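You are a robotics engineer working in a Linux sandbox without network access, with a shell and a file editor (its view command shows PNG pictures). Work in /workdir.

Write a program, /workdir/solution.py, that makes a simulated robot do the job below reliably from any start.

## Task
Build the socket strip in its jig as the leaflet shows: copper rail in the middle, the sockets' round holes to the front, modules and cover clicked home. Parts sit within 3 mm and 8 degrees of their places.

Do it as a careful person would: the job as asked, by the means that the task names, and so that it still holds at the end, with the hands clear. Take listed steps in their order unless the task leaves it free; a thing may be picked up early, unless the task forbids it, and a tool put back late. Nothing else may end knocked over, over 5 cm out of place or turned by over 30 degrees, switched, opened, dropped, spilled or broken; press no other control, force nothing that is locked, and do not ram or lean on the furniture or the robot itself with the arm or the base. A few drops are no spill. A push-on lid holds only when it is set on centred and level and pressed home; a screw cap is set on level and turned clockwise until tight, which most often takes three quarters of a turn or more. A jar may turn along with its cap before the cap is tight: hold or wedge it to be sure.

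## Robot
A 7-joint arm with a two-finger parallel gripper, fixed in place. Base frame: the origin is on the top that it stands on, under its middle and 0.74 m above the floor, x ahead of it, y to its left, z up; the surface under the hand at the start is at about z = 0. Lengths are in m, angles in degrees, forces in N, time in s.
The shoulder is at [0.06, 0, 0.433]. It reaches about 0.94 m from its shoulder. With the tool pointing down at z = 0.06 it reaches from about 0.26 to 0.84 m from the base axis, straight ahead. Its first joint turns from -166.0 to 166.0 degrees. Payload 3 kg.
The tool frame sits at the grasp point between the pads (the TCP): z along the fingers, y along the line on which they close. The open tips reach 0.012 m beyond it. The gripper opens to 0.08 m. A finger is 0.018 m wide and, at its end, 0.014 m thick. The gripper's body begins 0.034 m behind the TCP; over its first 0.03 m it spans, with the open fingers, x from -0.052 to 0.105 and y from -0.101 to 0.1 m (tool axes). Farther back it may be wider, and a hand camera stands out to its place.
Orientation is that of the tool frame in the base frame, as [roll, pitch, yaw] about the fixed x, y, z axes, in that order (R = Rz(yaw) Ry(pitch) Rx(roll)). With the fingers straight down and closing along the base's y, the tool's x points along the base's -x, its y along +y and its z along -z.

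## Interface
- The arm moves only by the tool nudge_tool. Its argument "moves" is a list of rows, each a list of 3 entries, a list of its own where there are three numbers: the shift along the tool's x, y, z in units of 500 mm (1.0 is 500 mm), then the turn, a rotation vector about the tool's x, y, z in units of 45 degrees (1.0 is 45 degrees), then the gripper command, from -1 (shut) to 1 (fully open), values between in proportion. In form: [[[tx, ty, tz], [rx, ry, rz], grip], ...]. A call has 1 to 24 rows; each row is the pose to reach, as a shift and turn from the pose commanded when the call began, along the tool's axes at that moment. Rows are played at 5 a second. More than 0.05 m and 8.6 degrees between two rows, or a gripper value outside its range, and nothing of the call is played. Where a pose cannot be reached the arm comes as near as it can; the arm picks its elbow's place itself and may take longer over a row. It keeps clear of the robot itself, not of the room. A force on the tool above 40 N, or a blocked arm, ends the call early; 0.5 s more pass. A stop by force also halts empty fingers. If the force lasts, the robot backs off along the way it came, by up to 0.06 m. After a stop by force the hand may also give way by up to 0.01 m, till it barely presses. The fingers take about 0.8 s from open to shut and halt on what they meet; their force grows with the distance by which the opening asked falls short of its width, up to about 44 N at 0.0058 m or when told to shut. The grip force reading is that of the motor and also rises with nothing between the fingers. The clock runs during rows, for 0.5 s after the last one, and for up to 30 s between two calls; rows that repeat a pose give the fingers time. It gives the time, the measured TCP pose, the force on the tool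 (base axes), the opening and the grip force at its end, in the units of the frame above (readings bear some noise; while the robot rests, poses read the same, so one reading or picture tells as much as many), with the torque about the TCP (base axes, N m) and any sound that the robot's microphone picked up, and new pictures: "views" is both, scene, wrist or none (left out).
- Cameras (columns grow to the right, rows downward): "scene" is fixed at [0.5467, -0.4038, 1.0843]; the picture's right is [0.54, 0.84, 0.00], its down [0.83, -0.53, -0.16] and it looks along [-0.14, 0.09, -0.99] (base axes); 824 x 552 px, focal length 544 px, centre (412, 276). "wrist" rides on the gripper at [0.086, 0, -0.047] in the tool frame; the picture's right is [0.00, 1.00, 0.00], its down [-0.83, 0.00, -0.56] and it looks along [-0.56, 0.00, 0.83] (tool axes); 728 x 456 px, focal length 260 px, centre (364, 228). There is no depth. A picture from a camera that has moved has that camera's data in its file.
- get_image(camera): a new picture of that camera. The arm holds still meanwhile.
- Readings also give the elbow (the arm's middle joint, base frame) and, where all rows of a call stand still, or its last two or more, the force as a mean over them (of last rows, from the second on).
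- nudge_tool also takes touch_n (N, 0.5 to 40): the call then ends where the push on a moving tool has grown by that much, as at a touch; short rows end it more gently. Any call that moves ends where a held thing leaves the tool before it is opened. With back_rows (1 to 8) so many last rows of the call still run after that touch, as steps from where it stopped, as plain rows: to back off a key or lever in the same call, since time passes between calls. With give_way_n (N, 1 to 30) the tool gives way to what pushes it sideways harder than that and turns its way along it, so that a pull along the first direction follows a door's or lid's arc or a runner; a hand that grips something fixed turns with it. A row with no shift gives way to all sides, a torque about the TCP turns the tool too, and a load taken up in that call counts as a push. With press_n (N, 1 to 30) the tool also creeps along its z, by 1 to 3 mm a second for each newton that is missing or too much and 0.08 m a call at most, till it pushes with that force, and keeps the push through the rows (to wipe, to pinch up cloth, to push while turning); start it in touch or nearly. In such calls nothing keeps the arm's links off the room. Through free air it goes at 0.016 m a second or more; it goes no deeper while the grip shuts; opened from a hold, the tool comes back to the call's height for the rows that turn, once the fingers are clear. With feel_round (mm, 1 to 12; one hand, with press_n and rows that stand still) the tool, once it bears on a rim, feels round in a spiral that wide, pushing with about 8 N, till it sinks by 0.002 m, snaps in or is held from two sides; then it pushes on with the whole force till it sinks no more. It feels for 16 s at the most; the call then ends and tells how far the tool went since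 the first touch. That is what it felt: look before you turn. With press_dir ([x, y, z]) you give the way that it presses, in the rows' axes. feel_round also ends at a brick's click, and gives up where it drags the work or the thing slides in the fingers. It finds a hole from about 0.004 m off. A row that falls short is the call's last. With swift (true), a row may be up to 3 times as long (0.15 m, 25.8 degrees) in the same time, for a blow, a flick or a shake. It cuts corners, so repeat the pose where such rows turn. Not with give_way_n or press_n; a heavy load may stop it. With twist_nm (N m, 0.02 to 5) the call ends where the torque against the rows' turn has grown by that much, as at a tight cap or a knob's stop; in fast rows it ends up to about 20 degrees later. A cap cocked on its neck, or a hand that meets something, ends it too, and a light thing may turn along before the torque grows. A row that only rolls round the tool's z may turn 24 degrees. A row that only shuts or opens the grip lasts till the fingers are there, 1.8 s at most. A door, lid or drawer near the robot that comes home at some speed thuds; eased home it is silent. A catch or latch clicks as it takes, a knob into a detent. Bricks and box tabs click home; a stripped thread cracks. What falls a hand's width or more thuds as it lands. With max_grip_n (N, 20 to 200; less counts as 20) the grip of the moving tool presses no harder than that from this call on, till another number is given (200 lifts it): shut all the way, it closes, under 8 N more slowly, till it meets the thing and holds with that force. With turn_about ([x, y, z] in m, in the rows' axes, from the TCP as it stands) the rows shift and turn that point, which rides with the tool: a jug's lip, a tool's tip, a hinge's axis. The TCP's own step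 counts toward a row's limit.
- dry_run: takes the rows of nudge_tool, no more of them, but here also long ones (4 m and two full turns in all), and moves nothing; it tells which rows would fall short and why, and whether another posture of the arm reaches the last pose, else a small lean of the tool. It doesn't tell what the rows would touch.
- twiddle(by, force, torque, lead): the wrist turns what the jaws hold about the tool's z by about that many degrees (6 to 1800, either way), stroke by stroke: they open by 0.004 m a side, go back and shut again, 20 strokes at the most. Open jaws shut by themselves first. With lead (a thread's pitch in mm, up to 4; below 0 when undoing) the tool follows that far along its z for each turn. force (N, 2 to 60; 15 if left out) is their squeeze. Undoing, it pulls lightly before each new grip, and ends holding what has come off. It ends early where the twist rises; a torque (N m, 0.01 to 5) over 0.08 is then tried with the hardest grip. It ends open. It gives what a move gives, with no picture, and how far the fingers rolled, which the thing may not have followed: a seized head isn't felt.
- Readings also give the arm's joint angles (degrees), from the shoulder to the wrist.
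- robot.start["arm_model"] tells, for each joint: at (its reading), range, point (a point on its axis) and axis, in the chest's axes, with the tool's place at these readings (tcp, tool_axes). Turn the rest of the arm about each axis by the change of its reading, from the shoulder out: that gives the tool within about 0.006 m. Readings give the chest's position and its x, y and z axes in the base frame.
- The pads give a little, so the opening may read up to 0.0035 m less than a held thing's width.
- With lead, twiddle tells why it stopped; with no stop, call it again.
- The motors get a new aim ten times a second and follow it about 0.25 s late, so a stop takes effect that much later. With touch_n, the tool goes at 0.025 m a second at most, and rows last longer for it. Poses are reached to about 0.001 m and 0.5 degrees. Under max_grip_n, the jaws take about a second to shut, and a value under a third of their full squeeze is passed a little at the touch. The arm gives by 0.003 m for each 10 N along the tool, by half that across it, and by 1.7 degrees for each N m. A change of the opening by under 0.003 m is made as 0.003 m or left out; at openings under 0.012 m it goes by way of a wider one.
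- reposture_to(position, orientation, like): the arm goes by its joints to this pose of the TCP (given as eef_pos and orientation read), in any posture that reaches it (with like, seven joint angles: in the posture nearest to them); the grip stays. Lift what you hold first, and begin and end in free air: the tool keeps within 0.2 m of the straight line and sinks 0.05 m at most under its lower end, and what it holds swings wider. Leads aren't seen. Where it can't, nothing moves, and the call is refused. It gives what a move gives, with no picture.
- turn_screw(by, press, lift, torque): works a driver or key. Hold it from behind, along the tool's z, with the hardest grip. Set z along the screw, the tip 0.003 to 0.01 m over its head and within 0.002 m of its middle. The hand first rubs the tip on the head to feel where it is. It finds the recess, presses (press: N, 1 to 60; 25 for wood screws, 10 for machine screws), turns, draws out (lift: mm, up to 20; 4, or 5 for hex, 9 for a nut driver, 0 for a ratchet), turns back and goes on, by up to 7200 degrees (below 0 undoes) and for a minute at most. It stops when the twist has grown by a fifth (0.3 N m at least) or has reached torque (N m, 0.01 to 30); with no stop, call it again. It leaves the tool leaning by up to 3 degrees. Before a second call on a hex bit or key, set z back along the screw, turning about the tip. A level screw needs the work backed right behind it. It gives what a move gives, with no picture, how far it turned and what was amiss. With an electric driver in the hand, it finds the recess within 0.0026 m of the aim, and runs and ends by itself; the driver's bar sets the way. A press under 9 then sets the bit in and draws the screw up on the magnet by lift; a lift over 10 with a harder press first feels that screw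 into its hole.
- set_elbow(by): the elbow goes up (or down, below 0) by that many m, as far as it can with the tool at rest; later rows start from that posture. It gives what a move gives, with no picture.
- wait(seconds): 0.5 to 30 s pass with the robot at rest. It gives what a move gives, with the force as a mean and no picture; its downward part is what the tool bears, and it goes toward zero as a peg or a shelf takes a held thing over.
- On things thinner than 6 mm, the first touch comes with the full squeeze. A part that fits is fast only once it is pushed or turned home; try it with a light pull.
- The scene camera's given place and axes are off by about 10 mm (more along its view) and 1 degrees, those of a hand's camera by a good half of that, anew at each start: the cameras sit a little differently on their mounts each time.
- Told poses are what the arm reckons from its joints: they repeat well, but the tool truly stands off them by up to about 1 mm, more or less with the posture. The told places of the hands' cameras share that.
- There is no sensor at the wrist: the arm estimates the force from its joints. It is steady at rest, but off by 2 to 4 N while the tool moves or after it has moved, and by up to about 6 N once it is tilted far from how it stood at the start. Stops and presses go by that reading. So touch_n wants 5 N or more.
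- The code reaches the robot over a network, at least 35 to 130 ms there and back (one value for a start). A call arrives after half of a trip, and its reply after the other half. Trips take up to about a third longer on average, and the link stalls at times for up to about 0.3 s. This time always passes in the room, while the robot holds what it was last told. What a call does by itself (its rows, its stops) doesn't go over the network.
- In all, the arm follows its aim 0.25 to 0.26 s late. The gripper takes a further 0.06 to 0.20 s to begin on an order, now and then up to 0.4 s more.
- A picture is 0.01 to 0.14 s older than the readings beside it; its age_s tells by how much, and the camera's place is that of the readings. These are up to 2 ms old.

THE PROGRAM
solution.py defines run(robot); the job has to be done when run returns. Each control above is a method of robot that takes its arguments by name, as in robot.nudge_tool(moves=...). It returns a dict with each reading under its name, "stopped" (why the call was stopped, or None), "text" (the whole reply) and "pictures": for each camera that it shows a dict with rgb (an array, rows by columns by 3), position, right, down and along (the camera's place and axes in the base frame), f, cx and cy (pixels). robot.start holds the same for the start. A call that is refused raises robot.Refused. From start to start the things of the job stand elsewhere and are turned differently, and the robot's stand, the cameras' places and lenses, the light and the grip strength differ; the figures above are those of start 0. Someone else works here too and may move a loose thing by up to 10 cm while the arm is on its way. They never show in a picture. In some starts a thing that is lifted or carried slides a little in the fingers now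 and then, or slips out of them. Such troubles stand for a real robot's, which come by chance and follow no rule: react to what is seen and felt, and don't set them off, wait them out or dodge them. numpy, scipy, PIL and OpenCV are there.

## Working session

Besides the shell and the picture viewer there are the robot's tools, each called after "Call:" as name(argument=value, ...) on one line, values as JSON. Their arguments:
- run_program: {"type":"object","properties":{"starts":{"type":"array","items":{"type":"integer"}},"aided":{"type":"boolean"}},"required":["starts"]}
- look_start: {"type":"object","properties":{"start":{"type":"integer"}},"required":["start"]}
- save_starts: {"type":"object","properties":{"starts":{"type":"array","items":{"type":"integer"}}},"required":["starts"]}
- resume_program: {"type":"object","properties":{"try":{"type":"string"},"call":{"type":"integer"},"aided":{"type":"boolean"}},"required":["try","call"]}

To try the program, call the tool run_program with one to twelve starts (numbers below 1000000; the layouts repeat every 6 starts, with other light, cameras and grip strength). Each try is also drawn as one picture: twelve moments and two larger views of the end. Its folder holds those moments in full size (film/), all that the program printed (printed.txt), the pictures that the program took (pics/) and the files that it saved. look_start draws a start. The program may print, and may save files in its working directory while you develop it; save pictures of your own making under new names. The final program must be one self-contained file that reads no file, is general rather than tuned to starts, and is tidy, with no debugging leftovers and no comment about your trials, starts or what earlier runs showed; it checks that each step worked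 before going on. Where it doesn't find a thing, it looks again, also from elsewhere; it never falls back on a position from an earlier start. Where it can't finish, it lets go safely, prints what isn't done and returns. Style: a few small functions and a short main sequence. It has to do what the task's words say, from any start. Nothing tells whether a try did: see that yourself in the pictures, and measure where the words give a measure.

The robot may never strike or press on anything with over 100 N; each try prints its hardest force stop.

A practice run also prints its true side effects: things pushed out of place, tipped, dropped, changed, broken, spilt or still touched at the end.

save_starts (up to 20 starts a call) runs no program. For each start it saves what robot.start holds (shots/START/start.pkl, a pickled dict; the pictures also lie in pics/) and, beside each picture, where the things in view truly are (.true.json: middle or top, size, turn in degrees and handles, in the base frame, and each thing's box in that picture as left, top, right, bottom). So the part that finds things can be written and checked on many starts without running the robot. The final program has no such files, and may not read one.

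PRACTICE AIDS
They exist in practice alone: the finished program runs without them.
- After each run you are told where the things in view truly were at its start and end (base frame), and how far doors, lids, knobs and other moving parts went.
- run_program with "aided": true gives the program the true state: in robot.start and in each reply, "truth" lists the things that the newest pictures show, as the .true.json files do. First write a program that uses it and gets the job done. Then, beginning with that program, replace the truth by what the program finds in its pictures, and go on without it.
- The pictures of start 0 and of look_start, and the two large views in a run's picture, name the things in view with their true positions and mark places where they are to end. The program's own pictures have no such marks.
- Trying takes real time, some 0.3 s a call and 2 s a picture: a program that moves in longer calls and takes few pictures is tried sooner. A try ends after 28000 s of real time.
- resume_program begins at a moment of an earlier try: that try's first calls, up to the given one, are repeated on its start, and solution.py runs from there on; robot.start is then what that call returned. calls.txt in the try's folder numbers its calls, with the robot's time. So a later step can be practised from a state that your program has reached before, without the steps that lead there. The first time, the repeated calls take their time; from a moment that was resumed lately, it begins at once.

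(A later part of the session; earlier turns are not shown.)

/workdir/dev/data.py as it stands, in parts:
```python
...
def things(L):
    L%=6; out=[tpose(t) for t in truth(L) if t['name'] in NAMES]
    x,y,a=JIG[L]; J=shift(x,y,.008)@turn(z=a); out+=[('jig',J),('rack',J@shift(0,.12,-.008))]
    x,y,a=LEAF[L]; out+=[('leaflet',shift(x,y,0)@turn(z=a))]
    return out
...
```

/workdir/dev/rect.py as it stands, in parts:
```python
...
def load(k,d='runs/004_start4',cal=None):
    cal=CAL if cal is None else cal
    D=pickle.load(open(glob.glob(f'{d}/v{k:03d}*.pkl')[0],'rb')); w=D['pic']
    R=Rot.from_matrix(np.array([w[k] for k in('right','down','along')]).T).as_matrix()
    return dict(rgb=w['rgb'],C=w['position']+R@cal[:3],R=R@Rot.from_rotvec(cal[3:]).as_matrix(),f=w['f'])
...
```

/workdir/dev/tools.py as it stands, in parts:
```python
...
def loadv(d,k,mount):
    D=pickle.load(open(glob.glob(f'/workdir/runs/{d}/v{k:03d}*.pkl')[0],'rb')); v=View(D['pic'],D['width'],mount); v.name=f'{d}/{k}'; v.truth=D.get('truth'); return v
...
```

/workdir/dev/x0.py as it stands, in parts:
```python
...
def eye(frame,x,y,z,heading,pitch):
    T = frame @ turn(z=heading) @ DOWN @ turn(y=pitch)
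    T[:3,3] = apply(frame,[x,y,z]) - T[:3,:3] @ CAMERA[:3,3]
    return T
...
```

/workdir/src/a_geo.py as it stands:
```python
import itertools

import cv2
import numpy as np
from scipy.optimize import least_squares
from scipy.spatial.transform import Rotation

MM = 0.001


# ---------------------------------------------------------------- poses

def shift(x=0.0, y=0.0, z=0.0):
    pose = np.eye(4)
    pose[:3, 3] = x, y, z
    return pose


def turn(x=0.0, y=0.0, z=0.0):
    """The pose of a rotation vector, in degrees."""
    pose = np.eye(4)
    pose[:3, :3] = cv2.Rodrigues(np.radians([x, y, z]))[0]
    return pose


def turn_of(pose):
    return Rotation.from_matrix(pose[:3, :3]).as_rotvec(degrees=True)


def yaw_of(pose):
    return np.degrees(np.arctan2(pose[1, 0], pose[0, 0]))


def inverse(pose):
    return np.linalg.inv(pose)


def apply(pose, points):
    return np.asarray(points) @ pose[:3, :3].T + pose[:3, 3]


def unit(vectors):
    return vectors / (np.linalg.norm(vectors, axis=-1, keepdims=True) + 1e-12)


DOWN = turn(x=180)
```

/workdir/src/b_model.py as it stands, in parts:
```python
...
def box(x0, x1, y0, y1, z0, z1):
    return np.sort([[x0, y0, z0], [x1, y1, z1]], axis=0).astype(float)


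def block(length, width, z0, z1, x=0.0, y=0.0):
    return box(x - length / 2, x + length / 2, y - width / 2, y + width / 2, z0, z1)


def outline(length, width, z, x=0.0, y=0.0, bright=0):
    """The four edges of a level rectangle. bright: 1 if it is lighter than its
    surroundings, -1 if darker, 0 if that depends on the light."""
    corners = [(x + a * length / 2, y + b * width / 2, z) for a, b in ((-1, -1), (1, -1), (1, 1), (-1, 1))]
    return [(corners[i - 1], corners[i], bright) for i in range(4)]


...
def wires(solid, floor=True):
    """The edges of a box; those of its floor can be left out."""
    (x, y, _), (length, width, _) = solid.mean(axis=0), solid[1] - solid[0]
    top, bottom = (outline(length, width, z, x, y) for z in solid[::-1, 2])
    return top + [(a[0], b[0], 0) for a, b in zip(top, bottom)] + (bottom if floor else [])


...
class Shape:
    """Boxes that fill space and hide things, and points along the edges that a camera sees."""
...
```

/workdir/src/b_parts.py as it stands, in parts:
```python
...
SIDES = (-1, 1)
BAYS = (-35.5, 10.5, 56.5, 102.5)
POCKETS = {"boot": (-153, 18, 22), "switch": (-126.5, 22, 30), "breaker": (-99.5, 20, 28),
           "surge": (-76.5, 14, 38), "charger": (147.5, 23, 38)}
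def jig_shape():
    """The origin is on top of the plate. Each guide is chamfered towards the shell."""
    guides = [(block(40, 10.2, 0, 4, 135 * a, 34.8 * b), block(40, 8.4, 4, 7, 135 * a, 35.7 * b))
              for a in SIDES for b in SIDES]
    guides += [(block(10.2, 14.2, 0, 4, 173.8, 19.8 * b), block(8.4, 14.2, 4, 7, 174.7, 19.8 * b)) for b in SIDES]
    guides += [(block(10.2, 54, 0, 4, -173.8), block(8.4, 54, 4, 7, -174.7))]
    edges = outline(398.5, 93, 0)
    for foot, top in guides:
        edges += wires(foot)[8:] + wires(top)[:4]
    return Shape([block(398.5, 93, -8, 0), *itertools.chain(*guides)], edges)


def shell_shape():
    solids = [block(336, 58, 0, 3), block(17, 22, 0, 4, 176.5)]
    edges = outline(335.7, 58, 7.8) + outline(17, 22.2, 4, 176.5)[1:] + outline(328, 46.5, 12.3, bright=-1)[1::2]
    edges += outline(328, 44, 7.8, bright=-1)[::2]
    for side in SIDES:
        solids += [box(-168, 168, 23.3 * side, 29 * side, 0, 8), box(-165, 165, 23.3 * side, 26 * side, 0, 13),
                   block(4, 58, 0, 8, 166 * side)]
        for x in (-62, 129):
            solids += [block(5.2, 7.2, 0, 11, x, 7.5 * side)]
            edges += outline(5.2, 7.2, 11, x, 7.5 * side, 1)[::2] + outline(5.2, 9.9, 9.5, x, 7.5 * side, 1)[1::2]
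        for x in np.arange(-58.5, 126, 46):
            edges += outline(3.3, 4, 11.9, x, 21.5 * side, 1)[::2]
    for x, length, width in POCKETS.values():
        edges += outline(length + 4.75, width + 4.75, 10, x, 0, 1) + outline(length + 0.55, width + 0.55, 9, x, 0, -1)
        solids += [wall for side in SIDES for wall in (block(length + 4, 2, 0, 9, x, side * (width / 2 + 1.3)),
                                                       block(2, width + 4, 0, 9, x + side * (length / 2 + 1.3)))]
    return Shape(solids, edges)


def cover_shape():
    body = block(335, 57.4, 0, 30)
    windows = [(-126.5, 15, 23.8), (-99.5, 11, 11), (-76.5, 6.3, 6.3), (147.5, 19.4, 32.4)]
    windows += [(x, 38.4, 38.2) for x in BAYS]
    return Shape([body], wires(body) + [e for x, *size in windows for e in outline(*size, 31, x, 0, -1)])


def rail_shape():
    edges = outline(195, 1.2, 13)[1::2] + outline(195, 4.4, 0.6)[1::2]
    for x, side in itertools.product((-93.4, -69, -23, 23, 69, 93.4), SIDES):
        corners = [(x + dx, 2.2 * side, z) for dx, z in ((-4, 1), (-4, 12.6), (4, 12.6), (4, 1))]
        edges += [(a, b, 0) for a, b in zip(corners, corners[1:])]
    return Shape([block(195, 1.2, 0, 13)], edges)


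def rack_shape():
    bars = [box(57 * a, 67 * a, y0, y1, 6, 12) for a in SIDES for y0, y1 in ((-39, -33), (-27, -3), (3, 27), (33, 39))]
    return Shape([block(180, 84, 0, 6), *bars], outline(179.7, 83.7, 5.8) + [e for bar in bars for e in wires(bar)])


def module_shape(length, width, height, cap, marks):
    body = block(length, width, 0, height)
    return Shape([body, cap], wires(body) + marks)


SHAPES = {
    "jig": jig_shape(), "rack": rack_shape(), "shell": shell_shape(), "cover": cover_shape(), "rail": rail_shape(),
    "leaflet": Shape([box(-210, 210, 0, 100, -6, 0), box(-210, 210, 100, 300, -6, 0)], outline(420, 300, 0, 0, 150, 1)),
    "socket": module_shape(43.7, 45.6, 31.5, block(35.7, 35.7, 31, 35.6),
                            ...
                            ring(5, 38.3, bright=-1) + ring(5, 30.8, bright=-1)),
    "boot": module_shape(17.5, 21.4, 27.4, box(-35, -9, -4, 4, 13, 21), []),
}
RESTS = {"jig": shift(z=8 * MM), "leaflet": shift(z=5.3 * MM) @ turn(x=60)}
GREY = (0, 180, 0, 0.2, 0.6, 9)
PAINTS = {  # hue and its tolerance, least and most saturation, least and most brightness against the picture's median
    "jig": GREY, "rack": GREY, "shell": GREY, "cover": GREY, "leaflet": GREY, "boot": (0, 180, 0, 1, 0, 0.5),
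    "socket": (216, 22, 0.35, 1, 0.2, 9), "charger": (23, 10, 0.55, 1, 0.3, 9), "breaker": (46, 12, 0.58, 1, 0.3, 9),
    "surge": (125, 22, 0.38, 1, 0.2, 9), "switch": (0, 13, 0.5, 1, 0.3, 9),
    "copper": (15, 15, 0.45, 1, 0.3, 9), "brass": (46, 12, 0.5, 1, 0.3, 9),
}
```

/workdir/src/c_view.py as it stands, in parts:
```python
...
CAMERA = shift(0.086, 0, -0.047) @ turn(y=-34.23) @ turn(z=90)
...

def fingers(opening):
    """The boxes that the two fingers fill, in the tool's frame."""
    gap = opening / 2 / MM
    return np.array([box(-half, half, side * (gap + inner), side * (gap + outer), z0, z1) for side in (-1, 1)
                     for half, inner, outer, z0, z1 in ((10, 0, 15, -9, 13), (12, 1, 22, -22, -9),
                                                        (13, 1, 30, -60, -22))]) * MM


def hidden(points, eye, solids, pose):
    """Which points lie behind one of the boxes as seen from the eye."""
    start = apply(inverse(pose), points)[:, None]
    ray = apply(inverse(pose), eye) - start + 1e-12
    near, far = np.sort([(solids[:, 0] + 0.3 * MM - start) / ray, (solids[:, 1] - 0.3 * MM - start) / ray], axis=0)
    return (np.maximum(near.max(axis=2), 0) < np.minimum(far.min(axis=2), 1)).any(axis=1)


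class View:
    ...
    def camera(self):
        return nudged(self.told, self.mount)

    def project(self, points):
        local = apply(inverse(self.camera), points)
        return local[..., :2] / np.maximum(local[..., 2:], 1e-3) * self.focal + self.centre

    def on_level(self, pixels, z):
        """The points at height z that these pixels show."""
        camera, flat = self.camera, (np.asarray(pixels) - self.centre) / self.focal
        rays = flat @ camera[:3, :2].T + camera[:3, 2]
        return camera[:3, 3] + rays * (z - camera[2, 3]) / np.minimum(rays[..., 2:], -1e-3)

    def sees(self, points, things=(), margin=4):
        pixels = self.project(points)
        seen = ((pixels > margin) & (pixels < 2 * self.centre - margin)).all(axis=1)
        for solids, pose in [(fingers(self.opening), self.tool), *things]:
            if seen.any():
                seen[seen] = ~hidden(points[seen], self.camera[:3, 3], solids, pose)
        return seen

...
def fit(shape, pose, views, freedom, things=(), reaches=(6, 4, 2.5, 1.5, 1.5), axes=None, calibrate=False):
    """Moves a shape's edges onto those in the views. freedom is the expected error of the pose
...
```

View /tmp/a.png

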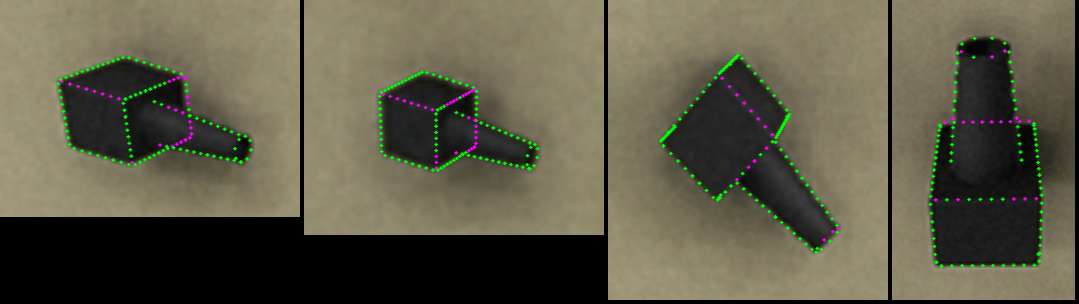

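```bash
cd /workdir; python - <<'E'
p='/workdir/src/b_parts.py'; s=open(p).read()
s=s.replace('''    guides += [(block(10.2, 54, 0, 4, -173.8), block(8.4, 54, 4, 7, -174.7))]
''','''    stop = block(10.2, 54, 0, 4, -173.8), block(8.4, 54, 4, 7, -174.7)
''').replace('''    for foot, top in guides:
        edges += wires(foot)[8:] + wires(top)[:4]
    return Shape([block(398.5, 93, -8, 0), *itertools.chain(*guides)], edges)''','''    for foot, top in guides + [stop]:
        edges += wires(foot)[8:] + wires(top)[:4]
    return Shape([*stop, block(398.5, 93, -8, 0), *itertools.chain(*guides)], edges)''')
s=s.replace('''SHAPES = {
''','''def boot_shape():
    mouth = [(-35, 4.6 * np.cos(a), 16.5 + 4.6 * np.sin(a)) for a in np.linspace(0, 2 * np.pi, 9)]
    tail = [((-9, 7.3 * side, 16.5), (-35, 4.6 * side, 16.5), 0) for side in SIDES]
    return module_shape(17.5, 21.3, 27.6, box(-34, -9, -3.5, 3.5, 13, 20), tail + [(*pair, 0) for pair in zip(mouth, mouth[1:])])


SHAPES = {
''').replace('''module_shape(17.5, 21.4, 27.4, box(-35, -9, -4, 4, 13, 21), [])''','boot_shape()')
s=s.replace('''"cover": cover_shape(), "rail": rail_shape(),''','''"cover": cover_shape(),
    "copper": rail_shape(), "brass": rail_shape(),''')
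s=s.replace('''"jig": GREY, "rack"''','''"rack"''').replace('''"switch": (0, 13, 0.5, 1, 0.3, 9),''','''"switch": RED, "jig": RED,''').replace('''GREY = (0, 180, 0, 0.2, 0.6, 9)''','''GREY, RED = (0, 180, 0, 0.25, 0.6, 9), (0, 13, 0.5, 1, 0.3, 9)''')
s+='''RAILS = ("copper", "brass")
TWO_WAY = ("rack", "charger", "surge", "switch", "breaker", *RAILS)
TWINS = {  # other poses in which a thing looks nearly the same
    "socket": [turn(z=yaw) for yaw in (90, 180, 270)], **dict.fromkeys(("shell", "cover", "boot"), [turn(z=180)]),
    **dict.fromkeys(RAILS, [shift(x * MM) for x in (-12, -8, -4, 4, 8, 12)]),
}
STAND = np.array([box(-250, 152, -142, 222, 70, 110), block(230, 230, 0, 70), box(-160, 135, -100, 100, 110, 550)]) * MM
'''
open(p,'w').write(s)
E
cat > src/d_search.py <<'E'


# ---------------------------------------------------------------- finding things

ON_TABLE = (8, 8, 0.3, 0.05, 0.05, 4)


def blurred(image, sigma):
    return cv2.GaussianBlur(np.float32(image), (0, 0), sigma)


def tint(rgb):
    """A colour apart from its brightness."""
    level = np.log(rgb + 5)
    return level - level.mean(axis=-1, keepdims=True)


def painted(view, kind):
    """Which pixels have the colour of a kind of thing."""
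    hue, tolerance, palest, richest, darkest, lightest = PAINTS[kind]
    hues, saturations, values = cv2.split(cv2.cvtColor(blurred(view.rgb, 0.7), cv2.COLOR_RGB2HSV))
    values /= np.median(values)
    return ((np.abs((hues - hue + 180) % 360 - 180) <= tolerance) & (saturations >= palest) & (saturations <= richest)
            & (values >= darkest) & (values <= lightest))


def grain(view, sigma, things):
    """Strength and direction of the edges round each pixel, as the square of a complex number.
    The edges of the fingers and of known things are left out."""
    across, down = (cv2.Sobel(view.colour, cv2.CV_32F, *axis, scale=1 / 8) for axis in ((1, 0), (0, 1)))
    field = ((down - 1j * across) ** 2).sum(axis=2) / ((across ** 2 + down ** 2).sum(axis=2) + 4 ** 2)
    coarse = np.mgrid[2:field.shape[1]:4, 2:field.shape[0]:4].T
    free = view.sees(view.on_level(coarse.reshape(-1, 2), MM), things, margin=0).reshape(coarse.shape[:2])
    field *= cv2.erode(cv2.resize(np.float32(free), field.shape[::-1]), np.ones((3, 3)))
    return np.pad(blurred(field.real, sigma) + 1j * blurred(field.imag, sigma), 1)


def agreement(view, field, points, tangents):
    """How well each row of edge points follows the edges in a picture."""
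    pixels = view.project(points)
    along = (view.project(points + tangents * MM) - pixels) @ [1, -1j]
    columns, rows = np.clip(pixels + 1.5, 0, np.array(field.shape[::-1]) - 1).astype(int).transpose(2, 0, 1)
    return (field[rows, columns] * np.exp(2j * np.angle(along))).real.mean(axis=1)


class Thing:
    def __init__(self, kind, pose):
        self.kind, self.shape, self.pose = kind, SHAPES[kind], pose


class Scene:
    """The things that have been found, and the colour of the table under them."""

    def __init__(self):
        self.things, self.bench = [], None

    def solids(self, *left_out):
        return [(STAND, np.eye(4))] + [(thing.shape.solids, thing.pose) for thing in self.things if thing not in left_out]

    def spots(self, view, thing, anchor, pitch, radius):
        """Places near a thing's last one that have its colour, with table round about."""
        breadth = np.ptp(thing.shape.solids[0], axis=0)[:2].min() * view.focal / (view.camera[2, 3] - anchor[2])
        bare = np.zeros(view.rgb.shape[:2], bool)
        if self.bench is not None:
            bare = np.linalg.norm(tint(blurred(view.rgb, 1)) - self.bench, axis=2) < 0.08
        likely = blurred(painted(view, thing.kind) & ~bare, max(0.3 * breadth, pitch / 2))[::pitch, ::pitch] > 0.15
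        if self.bench is not None:
            likely &= blurred(bare[::pitch, ::pitch], max(breadth, 10) / pitch) > 0.1
        spots = view.on_level(np.argwhere(likely)[:, ::-1] * pitch, anchor[2])
        spots = spots[np.linalg.norm((spots - thing.pose[:3, 3])[:, :2], axis=1) < radius]
        return spots[view.sees(spots, self.solids(thing))]

    def guesses(self, view, thing, rest, radius, count=4):
        """The poses, lying in one way on the table, that agree best with a picture."""
        shape, body = thing.shape, thing.shape.solids[0]
        anchor = apply(rest, np.r_[body.mean(axis=0)[:2], body[1, 2]])
        pitch = int(max(2, np.linalg.norm(np.ptp(shape.bounds, axis=0)) * view.focal / view.camera[2, 3] / 45))
        spots = self.spots(view, thing, anchor, pitch, radius)
        if not len(spots):
            return []
        shown = ~hidden(shape.points, apply(inverse(rest), [0, 0, 1]), shape.solids, np.eye(4))
        turns = np.array([turn(z=yaw) @ shift(*-anchor) @ rest for yaw in range(0, 360, 5)])
        points = np.array([apply(pose, shape.points[shown]) for pose in turns])
        tangents = shape.tangents[shown] @ turns[:, :3, :3].transpose(0, 2, 1)
        field = grain(view, 0.7 * pitch, self.solids(thing))
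        pairs = np.indices((len(spots), len(turns))).reshape(2, -1).T
        for samples, kept in ((16, 8000), (160, 2000)):
            some = np.linspace(0, shown.sum() - 1, samples).astype(int)
            scores = [agreement(view, field, spots[spot, None] + points[:, some][yaw], tangents[:, some][yaw])
                      for spot, yaw in (part.T for part in np.array_split(pairs, len(pairs) * samples // 10 ** 5 + 1))]
            pairs = pairs[np.argsort(-np.concatenate(scores))[:kept]]
        poses = []
        while len(pairs) and len(poses) < count:
            spot, yaw = pairs[0]
            poses.append(shift(*spots[spot]) @ turns[yaw])
            apart = np.linalg.norm(spots[pairs[:, 0]] - spots[spot], axis=1) > 0.3 * np.ptp(shape.bounds, axis=0)[:2].min()
            pairs = pairs[apart | ((pairs[:, 1] - yaw + 3) % 36 > 6)]
        return poses

    def best_fit(self, thing, poses, views):
        """Fits a thing from several poses, then from the winner's twins. Gives the best pose and its share."""
        def best(starts):
            fits = [fit(thing.shape, start, views, ON_TABLE, self.solids(thing)) for start in starts]
            return max(fits, key=lambda result: result[1], default=(thing.pose, 0.0))

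        pose, share = best(poses)
        if share > 0.25:
            pose, share = best([pose] + [pose @ twin for twin in TWINS.get(thing.kind, ())])
        if thing.kind in TWO_WAY and pose[:3, 0] @ thing.pose[:3, 0] < 0:
            pose = pose @ turn(z=180)
        return pose, share

    def find(self, thing, views, radius):
        """Looks for a thing within a radius of its pose, and corrects the pose if it is found."""
        for view in views:
            guesses = self.guesses(view, thing, RESTS.get(thing.kind, np.eye(4)), radius)
            pose, share = self.best_fit(thing, [fit(thing.shape, guess, [view], ON_TABLE)[0] for guess in guesses], views)
            self.log.append((view.name, round(share, 2)))
            if share > 0.45:
                thing.pose = pose
                return True
        return False

    def learn_bench(self, view, jig):
        """Takes the table's colour from a band round the jig."""
        band = apply(jig.pose, Shape(jig.shape.solids, outline(440, 130, -8)).points)
        columns, rows = view.project(band[view.sees(band)]).astype(int).T
        self.bench = np.median(tint(view.rgb[rows, columns]), axis=0)
E
cat > dev/t_search.py <<'E'
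exec(open('/workdir/dev/data.py').read())
import time
def err(A,B): return np.linalg.norm((A-B)[:2,3])*1000, (yaw_of(A)-yaw_of(B)+180)%360-180
for s in map(int,sys.argv[1:]):
    M=np.zeros(6); V=[loadv(f'006_start{s}',k,M) for k in range(8) if glob.glob(f'/workdir/runs/006_start{s}/v{k:03d}*')]; T=things(s); sc=Scene()
    for v in V: v.name=v.name[-1]
    P=shift(.4,-.2)
    for kind in ('jig','leaflet','rack','shell','cover','socket','socket','socket','socket','charger','surge','switch','breaker','boot'):
        t=time.time(); th=Thing(kind,P); sc.log=[]; ok=sc.find(th,V[:1] if kind=='jig' else V,0.7)
        if ok: sc.things.append(th)
        if kind=='jig':
            sc.learn_bench(V[0],th); th.pose,sh=fit(th.shape,th.pose,V,(8,8,1,.05,.05,2),reaches=(14,10,6,4,2.5,1.5,1.5,1.5),calibrate=True); P=th.pose; print(M.round(2),sh)
        ref=[p for k,p in T if k==kind]
        if kind=='leaflet': ref=[p@shift(0,-.0965) for p in ref]
        e=min((err(th.pose,p) for p in ref),key=lambda e:e[0])
        print(s,kind,f'{time.time()-t:.1f}s',f'({e[0]:.1f},{e[1]:.0f})' if ok else 'MISSING',*[f'{n}:{x}' for n,x in sc.log],end=' | ')
    print()
E
(python dev/t_search.py 0 1 2 > /tmp/o1 & python dev/t_search.py 3 5 10 > /tmp/o2; wait); cat /tmp/o1 /tmp/o2
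```

```text
[-4.71  3.37  3.06  0.91  0.26  0.17] 0.43358461476229365
0 jig 1.0s (1.7,-0) 0:0.6 | 0 leaflet 7.0s MISSING 0:0.26 2:0.14 3:0.15 4:0.11 5:0.1 6:0.08 7:0.09 | 0 rack 20.7s MISSING 0:0.16 2:0.2 3:0.18 4:0.38 5:0.24 6:0.14 7:0.19 | 0 shell 20.3s MISSING 0:0.27 2:0.36 3:0.37 4:0.17 5:0.15 6:0.1 7:0.36 | 0 cover 3.3s (1.3,0) 0:0.49 | 0 socket 1.2s (5.9,0) 0:0.46 | 0 socket 3.2s (3.9,-1) 0:0.43 2:0.48 | 0 socket 7.4s MISSING 0:0.43 2:0.38 3:0.19 4:0.16 5:0.0 6:0.0 7:0.38 | 0 socket 7.5s MISSING 0:0.43 2:0.38 3:0.19 4:0.16 5:0.0 6:0.0 7:0.38 | 0 charger 1.8s (1.6,-1) 0:0.2 2:0.5 | 0 surge 2.0s (0.6,-1) 0:0.22 2:0.46 | 0 switch 1.1s (1.4,1) 0:0.54 | 0 breaker 2.0s (1.5,-3) 0:0.24 2:0.47 | 0 boot 3.0s (1.0,-0) 0:0.36 2:0.57 | 
[-0.31  2.78 10.76  0.47  0.12 -0.48] 0.7167630492446415
1 jig 1.0s (1.3,0) 0:0.63 | 1 leaflet 1.3s (1.9,0) 0:0.68 | 1 rack 18.7s MISSING 0:0.23 1:0.22 2:0.27 4:0.16 5:0.07 6:0.25 7:0.26 | 1 shell 4.1s (2.8,-0) 0:0.73 | 1 cover 4.0s (1.2,0) 0:0.74 | 1 socket 2.0s (2.6,0) 0:0.73 | 1 socket 2.1s (2.7,0) 0:0.7 | 1 socket 2.3s (2.2,-0) 0:0.68 | 1 socket 2.3s (1.7,-0) 0:0.6 | 1 charger 1.5s (1.0,1) 0:0.68 | 1 surge 1.5s (0.4,-0) 0:0.67 | 1 switch 1.5s (1.0,0) 0:0.71 | 1 breaker 1.6s (1.7,1) 0:0.72 | 1 boot 2.0s (0.5,0) 0:0.69 | 
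[ 2.27 -1.63  6.94  0.46  0.39  0.24] 0.5343690298449139
2 jig 1.1s (4.3,0) 0:0.74 | 2 leaflet 4.9s (3.2,0) 0:0.36 2:0.24 3:0.25 4:0.71 | 2 rack 19.3s MISSING 0:0.23 2:0.22 3:0.24 4:0.15 5:0.23 6:0.19 7:0.23 | 2 shell 4.1s (4.4,0) 0:0.57 | 2 cover 4.5s (4.8,-0) 0:0.5 | 2 socket 1.7s (3.7,-1) 0:0.74 | 2 socket 2.1s (3.8,-0) 0:0.66 | 2 socket 1.9s (3.9,0) 0:0.64 | 2 socket 2.2s (3.3,1) 0:0.61 | 2 charger 1.7s (3.8,0) 0:0.54 | 2 surge 7.8s MISSING 0:0.23 2:0.42 3:0.42 4:0.26 5:0.41 6:0.41 7:0.0 | 2 switch 2.5s (3.9,0) 0:0.32 2:0.6 | 2 breaker 1.4s (5.3,1) 0:0.54 | 2 boot 4.5s (4.6,0) 0:0.34 2:0.5 | 
[ 1.84  2.31  1.25 -0.37 -0.66  0.02] 0.7453093595501622
3 jig 1.1s (0.4,-0) 0:0.73 | 3 leaflet 7.4s MISSING 0:0.24 2:0.28 3:0.3 4:0.26 5:0.42 6:0.1 7:0.11 | 3 rack 21.2s MISSING 0:0.21 2:0.28 3:0.25 4:0.38 5:0.25 6:0.2 7:0.23 | 3 shell 5.0s (1.1,-0) 0:0.64 | 3 cover 4.6s (0.6,-0) 0:0.79 | 3 socket 1.6s (0.1,0) 0:0.67 | 3 socket 1.9s (0.7,0) 0:0.64 | 3 socket 2.1s (0.3,0) 0:0.66 | 3 socket 2.2s (0.1,-0) 0:0.62 | 3 charger 1.3s (1.4,1) 0:0.7 | 3 surge 2.7s (1.1,1) 0:0.21 2:0.69 | 3 switch 1.6s (0.4,1) 0:0.72 | 3 breaker 1.5s (1.0,-1) 0:0.71 | 3 boot 4.0s (0.3,1) 0:0.42 2:0.61 | 
[ 3.4   1.92  2.08  0.04 -0.4   0.53] 0.522395418748098
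5 jig 1.1s (6.0,-0) 0:0.71 | 5 leaflet 1.4s (7.2,-0) 0:0.6 | 5 rack 19.7s MISSING 0:0.21 2:0.23 3:0.2 4:0.14 5:0.07 6:0.17 7:0.2 | 5 shell 20.4s MISSING 0:0.36 2:0.44 3:0.45 4:0.13 5:0.08 6:0.12 7:0.28 | 5 cover 5.7s (7.8,-1) 0:0.45 2:0.45 | 5 socket 1.4s (6.0,-1) 0:0.5 | 5 socket 1.5s (5.7,-0) 0:0.58 | 5 socket 8.2s MISSING 0:0.43 2:0.44 3:0.19 4:0.25 5:0.0 6:0.0 7:0.18 | 5 socket 8.1s MISSING 0:0.43 2:0.44 3:0.19 4:0.25 5:0.0 6:0.0 7:0.18 | 5 charger 1.2s (6.9,0) 0:0.46 | 5 surge 8.0s MISSING 0:0.42 2:0.41 3:0.4 4:0.4 5:0.4 6:0.28 7:0.18 | 5 switch 8.9s MISSING 0:0.38 2:0.38 3:0.38 4:0.27 5:0.38 6:0.27 7:0.27 | 5 breaker 8.2s MISSING 0:0.4 2:0.4 3:0.4 4:0.27 5:0.4 6:0.39 7:0.0 | 5 boot 2.9s (620.7,-42) 0:0.44 2:0.46 | 
[ 1.34  5.21 -3.96  0.1  -0.19  0.01] 0.7297692947683625
10 jig 0.9s (1.9,-0) 0:0.66 | 10 leaflet 4.5s (1.9,-0) 0:0.42 2:0.23 3:0.29 4:0.86 | 10 rack 19.4s MISSING 0:0.18 2:0.23 3:0.25 4:0.16 5:0.08 6:0.19 7:0.23 | 10 shell 4.4s (2.7,-0) 0:0.65 | 10 cover 4.2s (2.4,0) 0:0.77 | 10 socket 1.8s (1.7,-0) 0:0.67 | 10 socket 2.1s (1.4,0) 0:0.66 | 10 socket 1.9s (1.8,-1) 0:0.62 | 10 socket 2.1s (2.0,-1) 0:0.61 | 10 charger 2.6s (1.7,-0) 0:0.2 2:0.73 | 10 surge 2.7s (2.0,-0) 0:0.22 2:0.76 | 10 switch 2.7s (1.9,0) 0:0.19 2:0.74 | 10 breaker 2.8s (1.6,0) 0:0.28 2:0.71 | 10 boot 3.6s (2.4,0) 0:0.41 2:0.63 | 
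```

```bash
cd /workdir; python - <<'E'
p='/workdir/src/b_parts.py'; s=open(p).read()
s=s.replace('''for y0, y1 in ((-39, -33), (-27, -3), (3, 27), (33, 39))]
    return Shape([block(180, 84, 0, 6), *bars],''','''for y0, y1 in ((-27, -3), (3, 27), (-39, -33), (33, 39))]
    return Shape([*bars, block(180, 84, 0, 6)],''')
s=s.replace('"rack": GREY,','"rack": BLACK,').replace('"boot": (0, 180, 0, 1, 0, 0.5)','"boot": BLACK').replace('GREY, RED = (0, 180, 0, 0.25, 0.6, 9),','GREY, BLACK, RED = (0, 180, 0, 0.25, 0.6, 9), (0, 180, 0, 0.5, 0, 0.65),')
open(p,'w').write(s)
p='/workdir/dev/t_search.py'; s=open(p).read()
s=s.replace('''sc.learn_bench(V[0],th); th.pose,sh=fit(th.shape,th.pose,V,(8,8,1,.05,.05,2),reaches=(14,10,6,4,2.5,1.5,1.5,1.5),calibrate=True); P=th.pose; print(M.round(2),sh)''','''sc.learn_bench(V[0],th)
            for n in range(2,len(V)+1):
                th.pose,sh=fit(th.shape,th.pose,V[:n],(8,8,.3,.05,.05,2),reaches=(14,10,6,4,2.5,1.5,1.5),calibrate=True); P=th.pose; print(n,M.round(2),round(sh,2),end=';')''').replace("('jig','leaflet','rack','shell','cover','socket','socket','socket','socket','charger','surge','switch','breaker','boot')","('jig','rack')")
open('/tmp/t.py','w').write(s)
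E
(python /tmp/t.py 0 1 2 > /tmp/o1 & python /tmp/t.py 3 5 10 > /tmp/o2; wait); cat /tmp/o1 /tmp/o2
```

```text
2 [-2.89  1.02  5.1   0.54 -0.24 -0.21] 0.7;3 [-2.85  0.41  4.99  0.54 -0.26 -0.02] 0.72;4 [-3.26  0.65  5.42  0.58 -0.22 -0.09] 0.71;5 [-3.45  0.02  5.25  0.57 -0.26 -0.09] 0.7;6 [-3.36  0.14  5.54  0.55 -0.23 -0.07] 0.7;7 [-3.23 -0.03  5.71  0.52 -0.24 -0.07] 0.69;0 jig 2.4s (1.5,0) 0:0.6 | 0 rack 6.4s (1.5,0) 0:0.18 2:0.24 3:0.5 | 
2 [10.27 -1.28 12.13 -0.   -1.3  -0.52] 0.71;3 [ 2.96 -1.81 10.04 -0.14 -0.36 -0.44] 0.7;4 [-2.92  0.57 11.34  0.19  0.38 -0.52] 0.77;5 [-0.62  0.93 11.6   0.26  0.16 -0.54] 0.72;6 [-0.46  1.84 11.59  0.38  0.16 -0.59] 0.72;7 [-0.31  2.33 11.29  0.45  0.13 -0.61] 0.72;1 jig 2.6s (1.3,0) 0:0.63 | 1 rack 6.6s (1.8,0) 0:0.31 1:0.26 2:0.56 | 
2 [ 0.22 -4.83  4.05  0.24  0.48  0.07] 0.78;3 [ 1.59 -4.53  4.04  0.37  0.38  0.27] 0.81;4 [ 1.88 -3.17  5.42  0.56  0.47  0.26] 0.78;5 [ 2.24 -4.22  5.32  0.53  0.39  0.26] 0.78;6 [ 2.22 -4.72  5.52  0.48  0.37  0.27] 0.78;7 [ 2.28 -4.97  5.59  0.45  0.33  0.25] 0.77;2 jig 2.3s (1.1,0) 0:0.74 | 2 rack 4.7s (0.7,0) 0:0.24 2:0.58 | 
2 [-0.43  1.14  1.03 -0.53 -0.55  0.27] 0.76;3 [ 0.15  0.2   1.11 -0.65 -0.7   0.  ] 0.76;4 [ 1.01  1.54  1.37 -0.47 -0.68  0.01] 0.77;5 [ 1.87  2.21  1.62 -0.41 -0.64  0.04] 0.76;6 [ 1.79  2.05  1.51 -0.41 -0.65  0.04] 0.75;7 [ 1.84  2.17  1.36 -0.39 -0.66  0.03] 0.75;3 jig 2.5s (0.4,-0) 0:0.73 | 3 rack 6.2s (0.8,0) 0:0.21 2:0.23 3:0.55 | 
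2 [-0.46  4.57  3.79 -0.42 -0.01  0.35] 0.77;3 [ 0.47  4.07  3.79 -0.41 -0.12  0.42] 0.77;4 [ 1.41  5.08  4.32 -0.25 -0.13  0.45] 0.77;5 [ 2.12  4.63  4.2  -0.22 -0.18  0.47] 0.76;6 [ 2.2   4.48  4.27 -0.24 -0.18  0.48] 0.76;7 [ 2.19  4.4   4.3  -0.23 -0.17  0.49] 0.75;5 jig 2.5s (2.0,-0) 0:0.71 | 5 rack 6.3s (2.6,-0) 0:0.22 2:0.22 3:0.56 | 
2 [ 0.7   3.24 -3.51 -0.04 -0.21  0.22] 0.73;3 [ 1.02  3.63 -3.32 -0.03 -0.24  0.03] 0.75;4 [ 1.12  3.94 -3.77 -0.01 -0.26 -0.01] 0.75;5 [ 1.24  4.36 -3.71  0.01 -0.24 -0.  ] 0.75;6 [ 1.32  4.71 -3.58  0.02 -0.21  0.01] 0.74;7 [ 1.33  4.95 -3.75  0.07 -0.19  0.03] 0.73;10 jig 2.3s (1.9,-0) 0:0.66 | 10 rack 6.0s (2.2,0) 0:0.19 2:0.23 3:0.54 | 
```

```bash
cd /workdir; cat >> src/b_model.py <<'E'


def gap(solids, pose, others):
    """A lower bound on the distance from some boxes to other (boxes, pose); below 0 where they overlap."""
    least = np.inf
    for boxes, frame in others:
        relative = inverse(pose) @ frame
        theirs = relative[:3, :3].T
        axes = unit(np.vstack([np.eye(3), theirs, np.cross(np.eye(3)[:, None], theirs).reshape(9, 3) + 1e-6])).T
        apart = np.abs((apply(relative, boxes.mean(axis=1)) - solids.mean(axis=1)[:, None]) @ axes)
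        extents = (np.ptp(solids, axis=1) @ np.abs(axes))[:, None] + np.ptp(boxes, axis=1) @ np.abs(theirs @ axes)
        least = min(least, (apart - extents / 2).max(axis=2).min())
    return least
E
cat > src/e_plan.py <<'E'


# ---------------------------------------------------------------- reach and room

HAND = np.array([box(-35, 35, -102, 102, -100, -34), box(-52, 107, -45, 45, -110, -34), block(100, 100, -250, -100)]) * MM
TABLE = (np.array([block(4000, 4000, -100, 0)]) * MM, np.eye(4))
HOVER = 45 * MM


def raised(pose, height):
    return shift(z=height) @ pose


def backed(pose, distance=HOVER):
    return pose @ shift(z=-distance)


def station(frame, x, y, z, heading, pitch):
    """The tool's pose that puts the camera at a point of a frame."""
    pose = frame @ turn(z=heading) @ DOWN @ turn(y=pitch)
    pose[:3, 3] = apply(frame, [x, y, z]) - pose[:3, :3] @ CAMERA[:3, 3]
    return pose


class Chain:
    """The arm's joints."""

    def __init__(self, start):
        model = start["arm_model"]
        self.zero, self.axes = np.array(model["at"]), unit(np.array(model["axis"]))
        self.points = np.add(model["point"], start["chest position"])
        self.tip = shift(*np.add(model["tcp"], start["chest position"]))
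        self.tip[:3, :3] = Rotation.from_matrix(np.transpose(model["tool_axes"])).as_matrix()
        self.low, self.high = (np.array(model["range"]) + [6, -6]).T
        self.low[2:5], self.high[2:5] = (-30, 42, -100), (30, 169, 100)

    def links(self, joints):
        steps = [shift(*point) @ turn(*axis * angle) @ shift(*-point)
                 for point, axis, angle in zip(self.points, self.axes, joints - self.zero)]
        return list(itertools.accumulate(steps, np.matmul))

    def tool(self, joints):
        return self.links(joints)[-1] @ self.tip

    def forearm(self, joints):
        """Boxes round the forearm and the wrist."""
        links = self.links(joints)
        centres = np.linspace(apply(links[3], self.points[3]), apply(links[5], self.points[5]), 5)
        return centres[:, None] + np.array([[-55], [55]]) * MM

    def solve(self, goal, seed=None):
        """The joints for a pose of the tool, with the elbow up, or None."""
        if seed is None:
            bearing = np.degrees(np.arctan2(goal[1, 3], goal[0, 3] - self.points[0, 0]))
            seed = [bearing, 20, 0, 125, 0, 30, (bearing - yaw_of(goal) + 45) % 360 - 225]

        def misses(joints):
            error = self.tool(joints) - goal
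            return np.r_[error[:3, 3] / MM, error[:3, :3].ravel() * 200, 0.02 * joints[2], 0.002 * joints[4]]

        result = least_squares(misses, np.clip(seed, self.low + 1, self.high - 1), bounds=(self.low, self.high), max_nfev=40)
        return result.x if np.abs(result.fun[:12]).max() < 0.5 else None


class Grasp:
    """A way to hold a part: the tool's pose in the part's frame, and the fingers' opening on the way there."""

    def __init__(self, kind, heading, pitch, roll, offset):
        self.across = heading % 180 == 0
        self.width = np.ptp(SHAPES[kind].solids[0], axis=0)[int(self.across)]
        self.opening = self.width + 12.5 * MM
        self.held = shift(offset * MM, 0, GRIP_HEIGHTS[kind] * MM) @ turn(z=heading) @ DOWN @ turn(y=pitch)
        self.pose = self.held @ shift(z=10 * MM) @ turn(x=roll) @ shift(z=-10 * MM)
        self.seats = self.across and abs(pitch) <= 15
        self.cost = abs(pitch) + abs(roll) + abs(offset) / 2


def grasps(kind):
    """Long parts are taken across; a rail rolls into line with the pads as they shut."""
    if kind in RAILS:
        ways = (0, 180), (0, 15), (0, 6, -6, 12, -12, 18, -18, 24, -24), (0, 46, -46)
    elif kind in ("shell", "cover"):
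        ways = (0, 180), (0, 8, -8, 15), (0,), (0, 30, -30, 60, -60)
    else:
        ways = (0, 90, 180, 270), (0, -10, 15, 25, 35, 45, 55), (0,), (0,)
    return [Grasp(kind, *way) for way in itertools.product(*ways)]


class Planner:
    """Chooses grasps and routes that the arm can reach and that keep it clear of things."""

    def __init__(self, chain, scene):
        self.chain, self.scene = chain, scene

    def room(self, tool, opening, obstacles):
        hand = np.concatenate([HAND, fingers(opening, tips=10)])
        return gap(hand, tool, [TABLE, *obstacles])

    def arm_room(self, joints):
        return gap(self.chain.forearm(joints), np.eye(4), [(leaflet.shape.solids, leaflet.pose)
                                                           for leaflet in self.scene.all("leaflet")])

    def grasp_room(self, part, pose, tool, opening):
        """The gap round the hand at a part that lies at a pose, and on the way in."""
        obstacles = [*self.scene.solids(part), (part.shape.solids, pose)]
        return min(self.room(backed(tool, distance), opening, obstacles) for distance in (0, HOVER / 2, HOVER))

    def reaches(self, tool):
        joints = self.chain.solve(tool)
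        return joints is not None and self.arm_room(joints) > 0 and self.chain.solve(backed(tool), joints) is not None

    def allows(self, part, pose, hold, opening, margin=2.5 * MM):
        return self.grasp_room(part, pose, pose @ hold, opening) > margin and self.reaches(pose @ hold)

    def picks(self, part, pose, choice):
        """The grasps that can take a part lying at a pose, the best first."""
        rooms = [self.grasp_room(part, pose, pose @ grasp.pose, grasp.opening) for grasp in choice]
        order = np.argsort([grasp.cost - 5 * min(room / MM, 6) for grasp, room in zip(choice, rooms)])
        return (choice[i] for i in order if rooms[i] > 2.5 * MM and self.reaches(pose @ choice[i].pose))

    def direct(self, part, pose, seat):
        """A grasp that takes a part from a pose straight to its seat, or None."""
        choice = [grasp for grasp in grasps(part.kind) if grasp.seats]
        return next((grasp for grasp in self.picks(part, pose, choice)
                     if self.allows(part, seat, grasp.held, grasp.opening)), None)

    def stopover(self, part, hold, opening, seat):
        """A vacant place where a part in this hold can be put down and taken anew, or None."""
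        for place, yaw in itertools.product(self.scene.vacant, (0, 90, -90, 180)):
            pose = place @ turn(z=yaw)
            if (gap(part.shape.solids, pose, self.scene.solids(part)) > 8 * MM
                    and self.allows(part, pose, hold, opening) and self.direct(part, pose, seat)):
                return pose
        return None

    def plan(self, part, seat):
        """A grasp and the stopover that it needs, if any; None where the part can't be taken."""
        grasp = self.direct(part, part.pose, seat)
        if grasp:
            return grasp, None
        for grasp in self.picks(part, part.pose, grasps(part.kind)):
            stopover = self.stopover(part, grasp.held, grasp.opening, seat)
            if stopover is not None:
                return grasp, stopover
        return None

    def clear(self, start, end, opening, load, margin):
        """Whether hand, load and arm keep a margin on the way between two postures."""
        obstacles = self.scene.solids(load)
        for joints in np.linspace(start, end, int(np.abs(end - start) @ [0.6, 0.6, 0.3, 0.4, 0.2, 0.2, 0.2]) + 2):
            tool = self.chain.tool(joints)
            if (self.room(tool, opening, obstacles) < margin or self.arm_room(joints) < 0
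                    or load and gap(load.shape.solids, tool @ load.in_hand, obstacles) < margin):
                return False
        return True

    def route(self, start, goal, opening, load):
        """The lowest clear way to a pose: how far to rise first, the postures between which
        to swing, and how far above the goal that ends. None if there is none."""
        end = self.chain.solve(goal)
        if end is None:
            return None
        heights = np.array([0, 20, 45, 80, 130, 200, 280]) * MM

        @functools.cache
        def above(side, height):
            joints = (start, end)[side]
            top = self.chain.solve(raised(self.chain.tool(joints), height), joints) if height else joints
            return top if top is not None and self.clear(joints, top, opening, load, MM) else None

        for rise, fall in sorted(itertools.product(heights, heights), key=sum):
            first, last = above(0, rise), above(1, fall)
            if first is not None and last is not None and self.clear(first, last, opening, load, 14 * MM):
                return rise, first, last, fall
        return None
E
python - <<'E'
p='/workdir/src/a_geo.py'; s=open(p).read(); s=s.replace('import itertools','import functools\nimport itertools'); open(p,'w').write(s)
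p='/workdir/src/c_view.py'; s=open(p).read()
s=s.replace('''def fingers(opening):''','def fingers(opening, tips=13):').replace('(10, 0, 15, -9, 13)','(10, 0, 15, -9, tips)').replace("    gap = opening / 2 / MM\n","    half_open = opening / 2 / MM\n").replace("side * (gap + inner), side * (gap + outer), z0, z1) for side in (-1, 1)\n                     for","side * (half_open + inner), side * (half_open + outer), z0, z1)\n                     for side in SIDES for")
open(p,'w').write(s)
p='/workdir/src/b_parts.py'; s=open(p).read()
s=s.replace('solids = [block(336, 58, 0, 3), block(17, 22, 0, 4, 176.5)]','solids = [block(336, 58, 0, 3), block(17, 22, 0, 4, 176.5)]')
s=s.replace('''RESTS = {"jig": shift(z=8 * MM),''','''RESTS = {"jig": shift(z=8 * MM), "copper": shift(z=6 * MM), "brass": shift(z=6 * MM),
        ''')
s+='''GRIP_HEIGHTS = {"shell": 14, "copper": 20, "brass": 20, "socket": 30, "charger": 28, "surge": 28, "switch": 28,
                "breaker": 28, "boot": 26, "cover": 28}
STEPS = [  # the leaflet's order, with each part's place in the shell (the shell's own is in the jig)
    ("shell", 0, 0, 0), ("copper", 33.5, 0, 4), ("brass", 33.5, 15, 4), ("brass", 33.5, -15, 4),
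    *[("socket", x, 0, 4) for x in BAYS],
    *[(kind, POCKETS[kind][0], 0, 4) for kind in ("charger", "surge", "switch", "breaker", "boot")], ("cover", 0, 0, 8),
]
'''
open(p,'w').write(s)
p='/workdir/src/d_search.py'; s=open(p).read()
s=s.replace('''        self.things, self.bench = [], None
''','''        self.things, self.vacant, self.bench = [], [], None

    def all(self, kind):
        return [thing for thing in self.things if thing.kind == kind]
''')
open(p,'w').write(s)
E
sed -i 's/\[a-d\]_/[a-e]_/' dev/tools.py
cat > dev/t_plan.py <<'E'
exec(open('/workdir/dev/data.py').read())
import time
def scene_of(L):
    sc=Scene(); seen=[]
    for k,p in things(L):
        if any(k==k2 and np.linalg.norm(p[:3,3]-q[:3,3])<.015 for k2,q in seen): continue
        seen.append((k,p))
    J=dict(seen)['jig']
    for k,p in seen:
        if k=='leaflet': p=p@shift(0,-.0975)@RESTS[k]
        if k=='rail': k='copper' if (inverse(J)@p)[1,3]>.14 else 'brass'
        sc.things.append(Thing(k,p))
    return sc,J
def desc(g): 
    R=inverse(DOWN)@turn(z=-yaw_of(g.held))@g.pose; return f'h{yaw_of(g.held)%360:.0f} r{turn_of(R)[:2].round()} x{g.pose[0,3]*1000:.0f}'
if __name__=='__main__':
  for L in map(int,sys.argv[1:]):
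    sc,J=scene_of(L); st=pickle.load(open(f'/workdir/shots/{L}/start.pkl','rb')); ch=Chain(st); pl=Planner(ch,sc); done=[]; q=np.array(st['joint angles'])
    def go(goal,op,load):
        global q
        r=pl.route(q,goal,op,load); q=ch.solve(goal)
        return 'NOROUTE' if r is None else f'^{r[0]*1000:.0f}/{r[3]*1000:.0f}'
    print('L',L)
    for kind,*xyz in STEPS:
        seat=J@shift(*np.array(xyz)*MM); t=time.time()
        for part in sorted([p for p in sc.all(kind) if p not in done],key=lambda p:np.linalg.norm(p.pose[:3,3]-seat[:3,3])):
            plan=pl.plan(part,seat)
            if plan: break
        if not plan: print('  ',kind,'NO PLAN',part.pose[:2,3].round(3)); part.pose=seat; done.append(part); continue
        out=''
        while True:
            g,stop=plan; room=pl.grasp_room(part,part.pose,part.pose@g.pose,g.opening)
            out+=f' {desc(g)} gap{room*1000:.1f} '+go(backed(part.pose@g.pose),g.opening,None)
            if stop is not None: out+=str(q.round().astype(int))
            if kind=='shell': sc.vacant+=[part.pose@shift(x) for x in (0,.06,-.06,.12,-.12)]
            part.in_hand=inverse(g.held); dest=seat if stop is None else stop
            out+=go(backed(dest@g.held),g.width,part); part.pose=dest
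            if stop is None: break
            out+=f' via yaw {yaw_of(stop):.0f}'; plan=pl.plan(part,seat)
        done.append(part); print('  ',kind,out,f'{time.time()-t:.0f}s')
E
export OMP_NUM_THREADS=1; (python dev/t_plan.py 0 1 2 > /tmp/o1 2>&1 & python dev/t_plan.py 3 4 5 > /tmp/o2 2>&1; wait); cat /tmp/o1 /tmp/o2
```

```text
Still running in the background as job /tmp/bash_jobs.1000/c4f22b740d07 (pid 3087).
```

```bash
cd /workdir; cat /tmp/o1 /tmp/o2; ps aux | grep t_plan | head; nproc
```

```text
agent     3114  0.0  0.0   4320  2644 ?        S    02:28   0:00 grep t_plan
2
```

```bash
cd /workdir; kill -- -$(cat /tmp/bash_jobs.1000/c4f22b740d07/pid); export OMP_NUM_THREADS=1; timeout 60 python -u dev/t_plan.py 3; cat > /tmp/s.py <<'E'
exec(open('/workdir/dev/t_plan.py').read().split("if __name__")[0])
sc,J=scene_of(3); st=pickle.load(open(f'/workdir/shots/3/start.pkl','rb')); ch=Chain(st); pl=Planner(ch,sc)
G=J@shift(0,0,.05)@turn(z=180)@DOWN
t=time.time(); q=ch.solve(G); print(q,time.time()-t)
t=time.time(); q=ch.solve(shift(.6)@G); print(q,time.time()-t)
t=time.time(); print(pl.room(G,.05,sc.solids()),time.time()-t)
E
python /tmp/s.py
```

```text
L 3
   shell  h0 r[0. 0.] x0 gap4.0 ^0/0^0/20 1s
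   copper NO PLAN [ 0.45 -0.05]
[-27.16225279  35.03361733  -0.00001101 142.12407079  -0.07312764   2.83731388 -27.09598828] 0.05790281295776367
None 0.025650739669799805
0.03999999999996 0.002368450164794922
```

```bash
cd /workdir; python - <<'E'
p='/workdir/src/e_plan.py'; s=open(p).read()
s=s.replace('''(np.array(model["range"]) + [6, -6]).T
        self.low[2:5], self.high[2:5] = (-30, 42, -100), (30, 169, 100)''','''(np.array(model["range"]) + [10, -10]).T
        self.low[2:5], self.high[2:5] = (-3, 42, -100), (3, 169, 100)''')
s=s.replace('''        self.seats = ''','''        self.release = raised(self.held, 5 * MM * (kind in RAILS))
        self.seats = ''').replace("self.allows(part, seat, grasp.held, grasp.opening)","self.allows(part, seat, grasp.release, grasp.opening)")
s=s.replace("abs(offset) / 2","abs(offset) / 2 + (heading != 180)")
open(p,'w').write(s)
E
export OMP_NUM_THREADS=1; (timeout 200 python -u dev/t_plan.py 0 1 2 > /tmp/o1 2>&1 & timeout 200 python -u dev/t_plan.py 3 4 5 > /tmp/o2 2>&1; wait); cat /tmp/o1 /tmp/o2
```

```text
L 0
   shell  h180 r[0. 0.] x0 gap4.0 ^0/0^0/20 1s
   copper  h180 r[0. 0.] x0 gap6.2 ^0/0^0/0 1s
L 3
   shell  h180 r[0. 0.] x0 gap4.0 ^0/0^0/20 1s
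   copper NO PLAN [ 0.45 -0.05]
```

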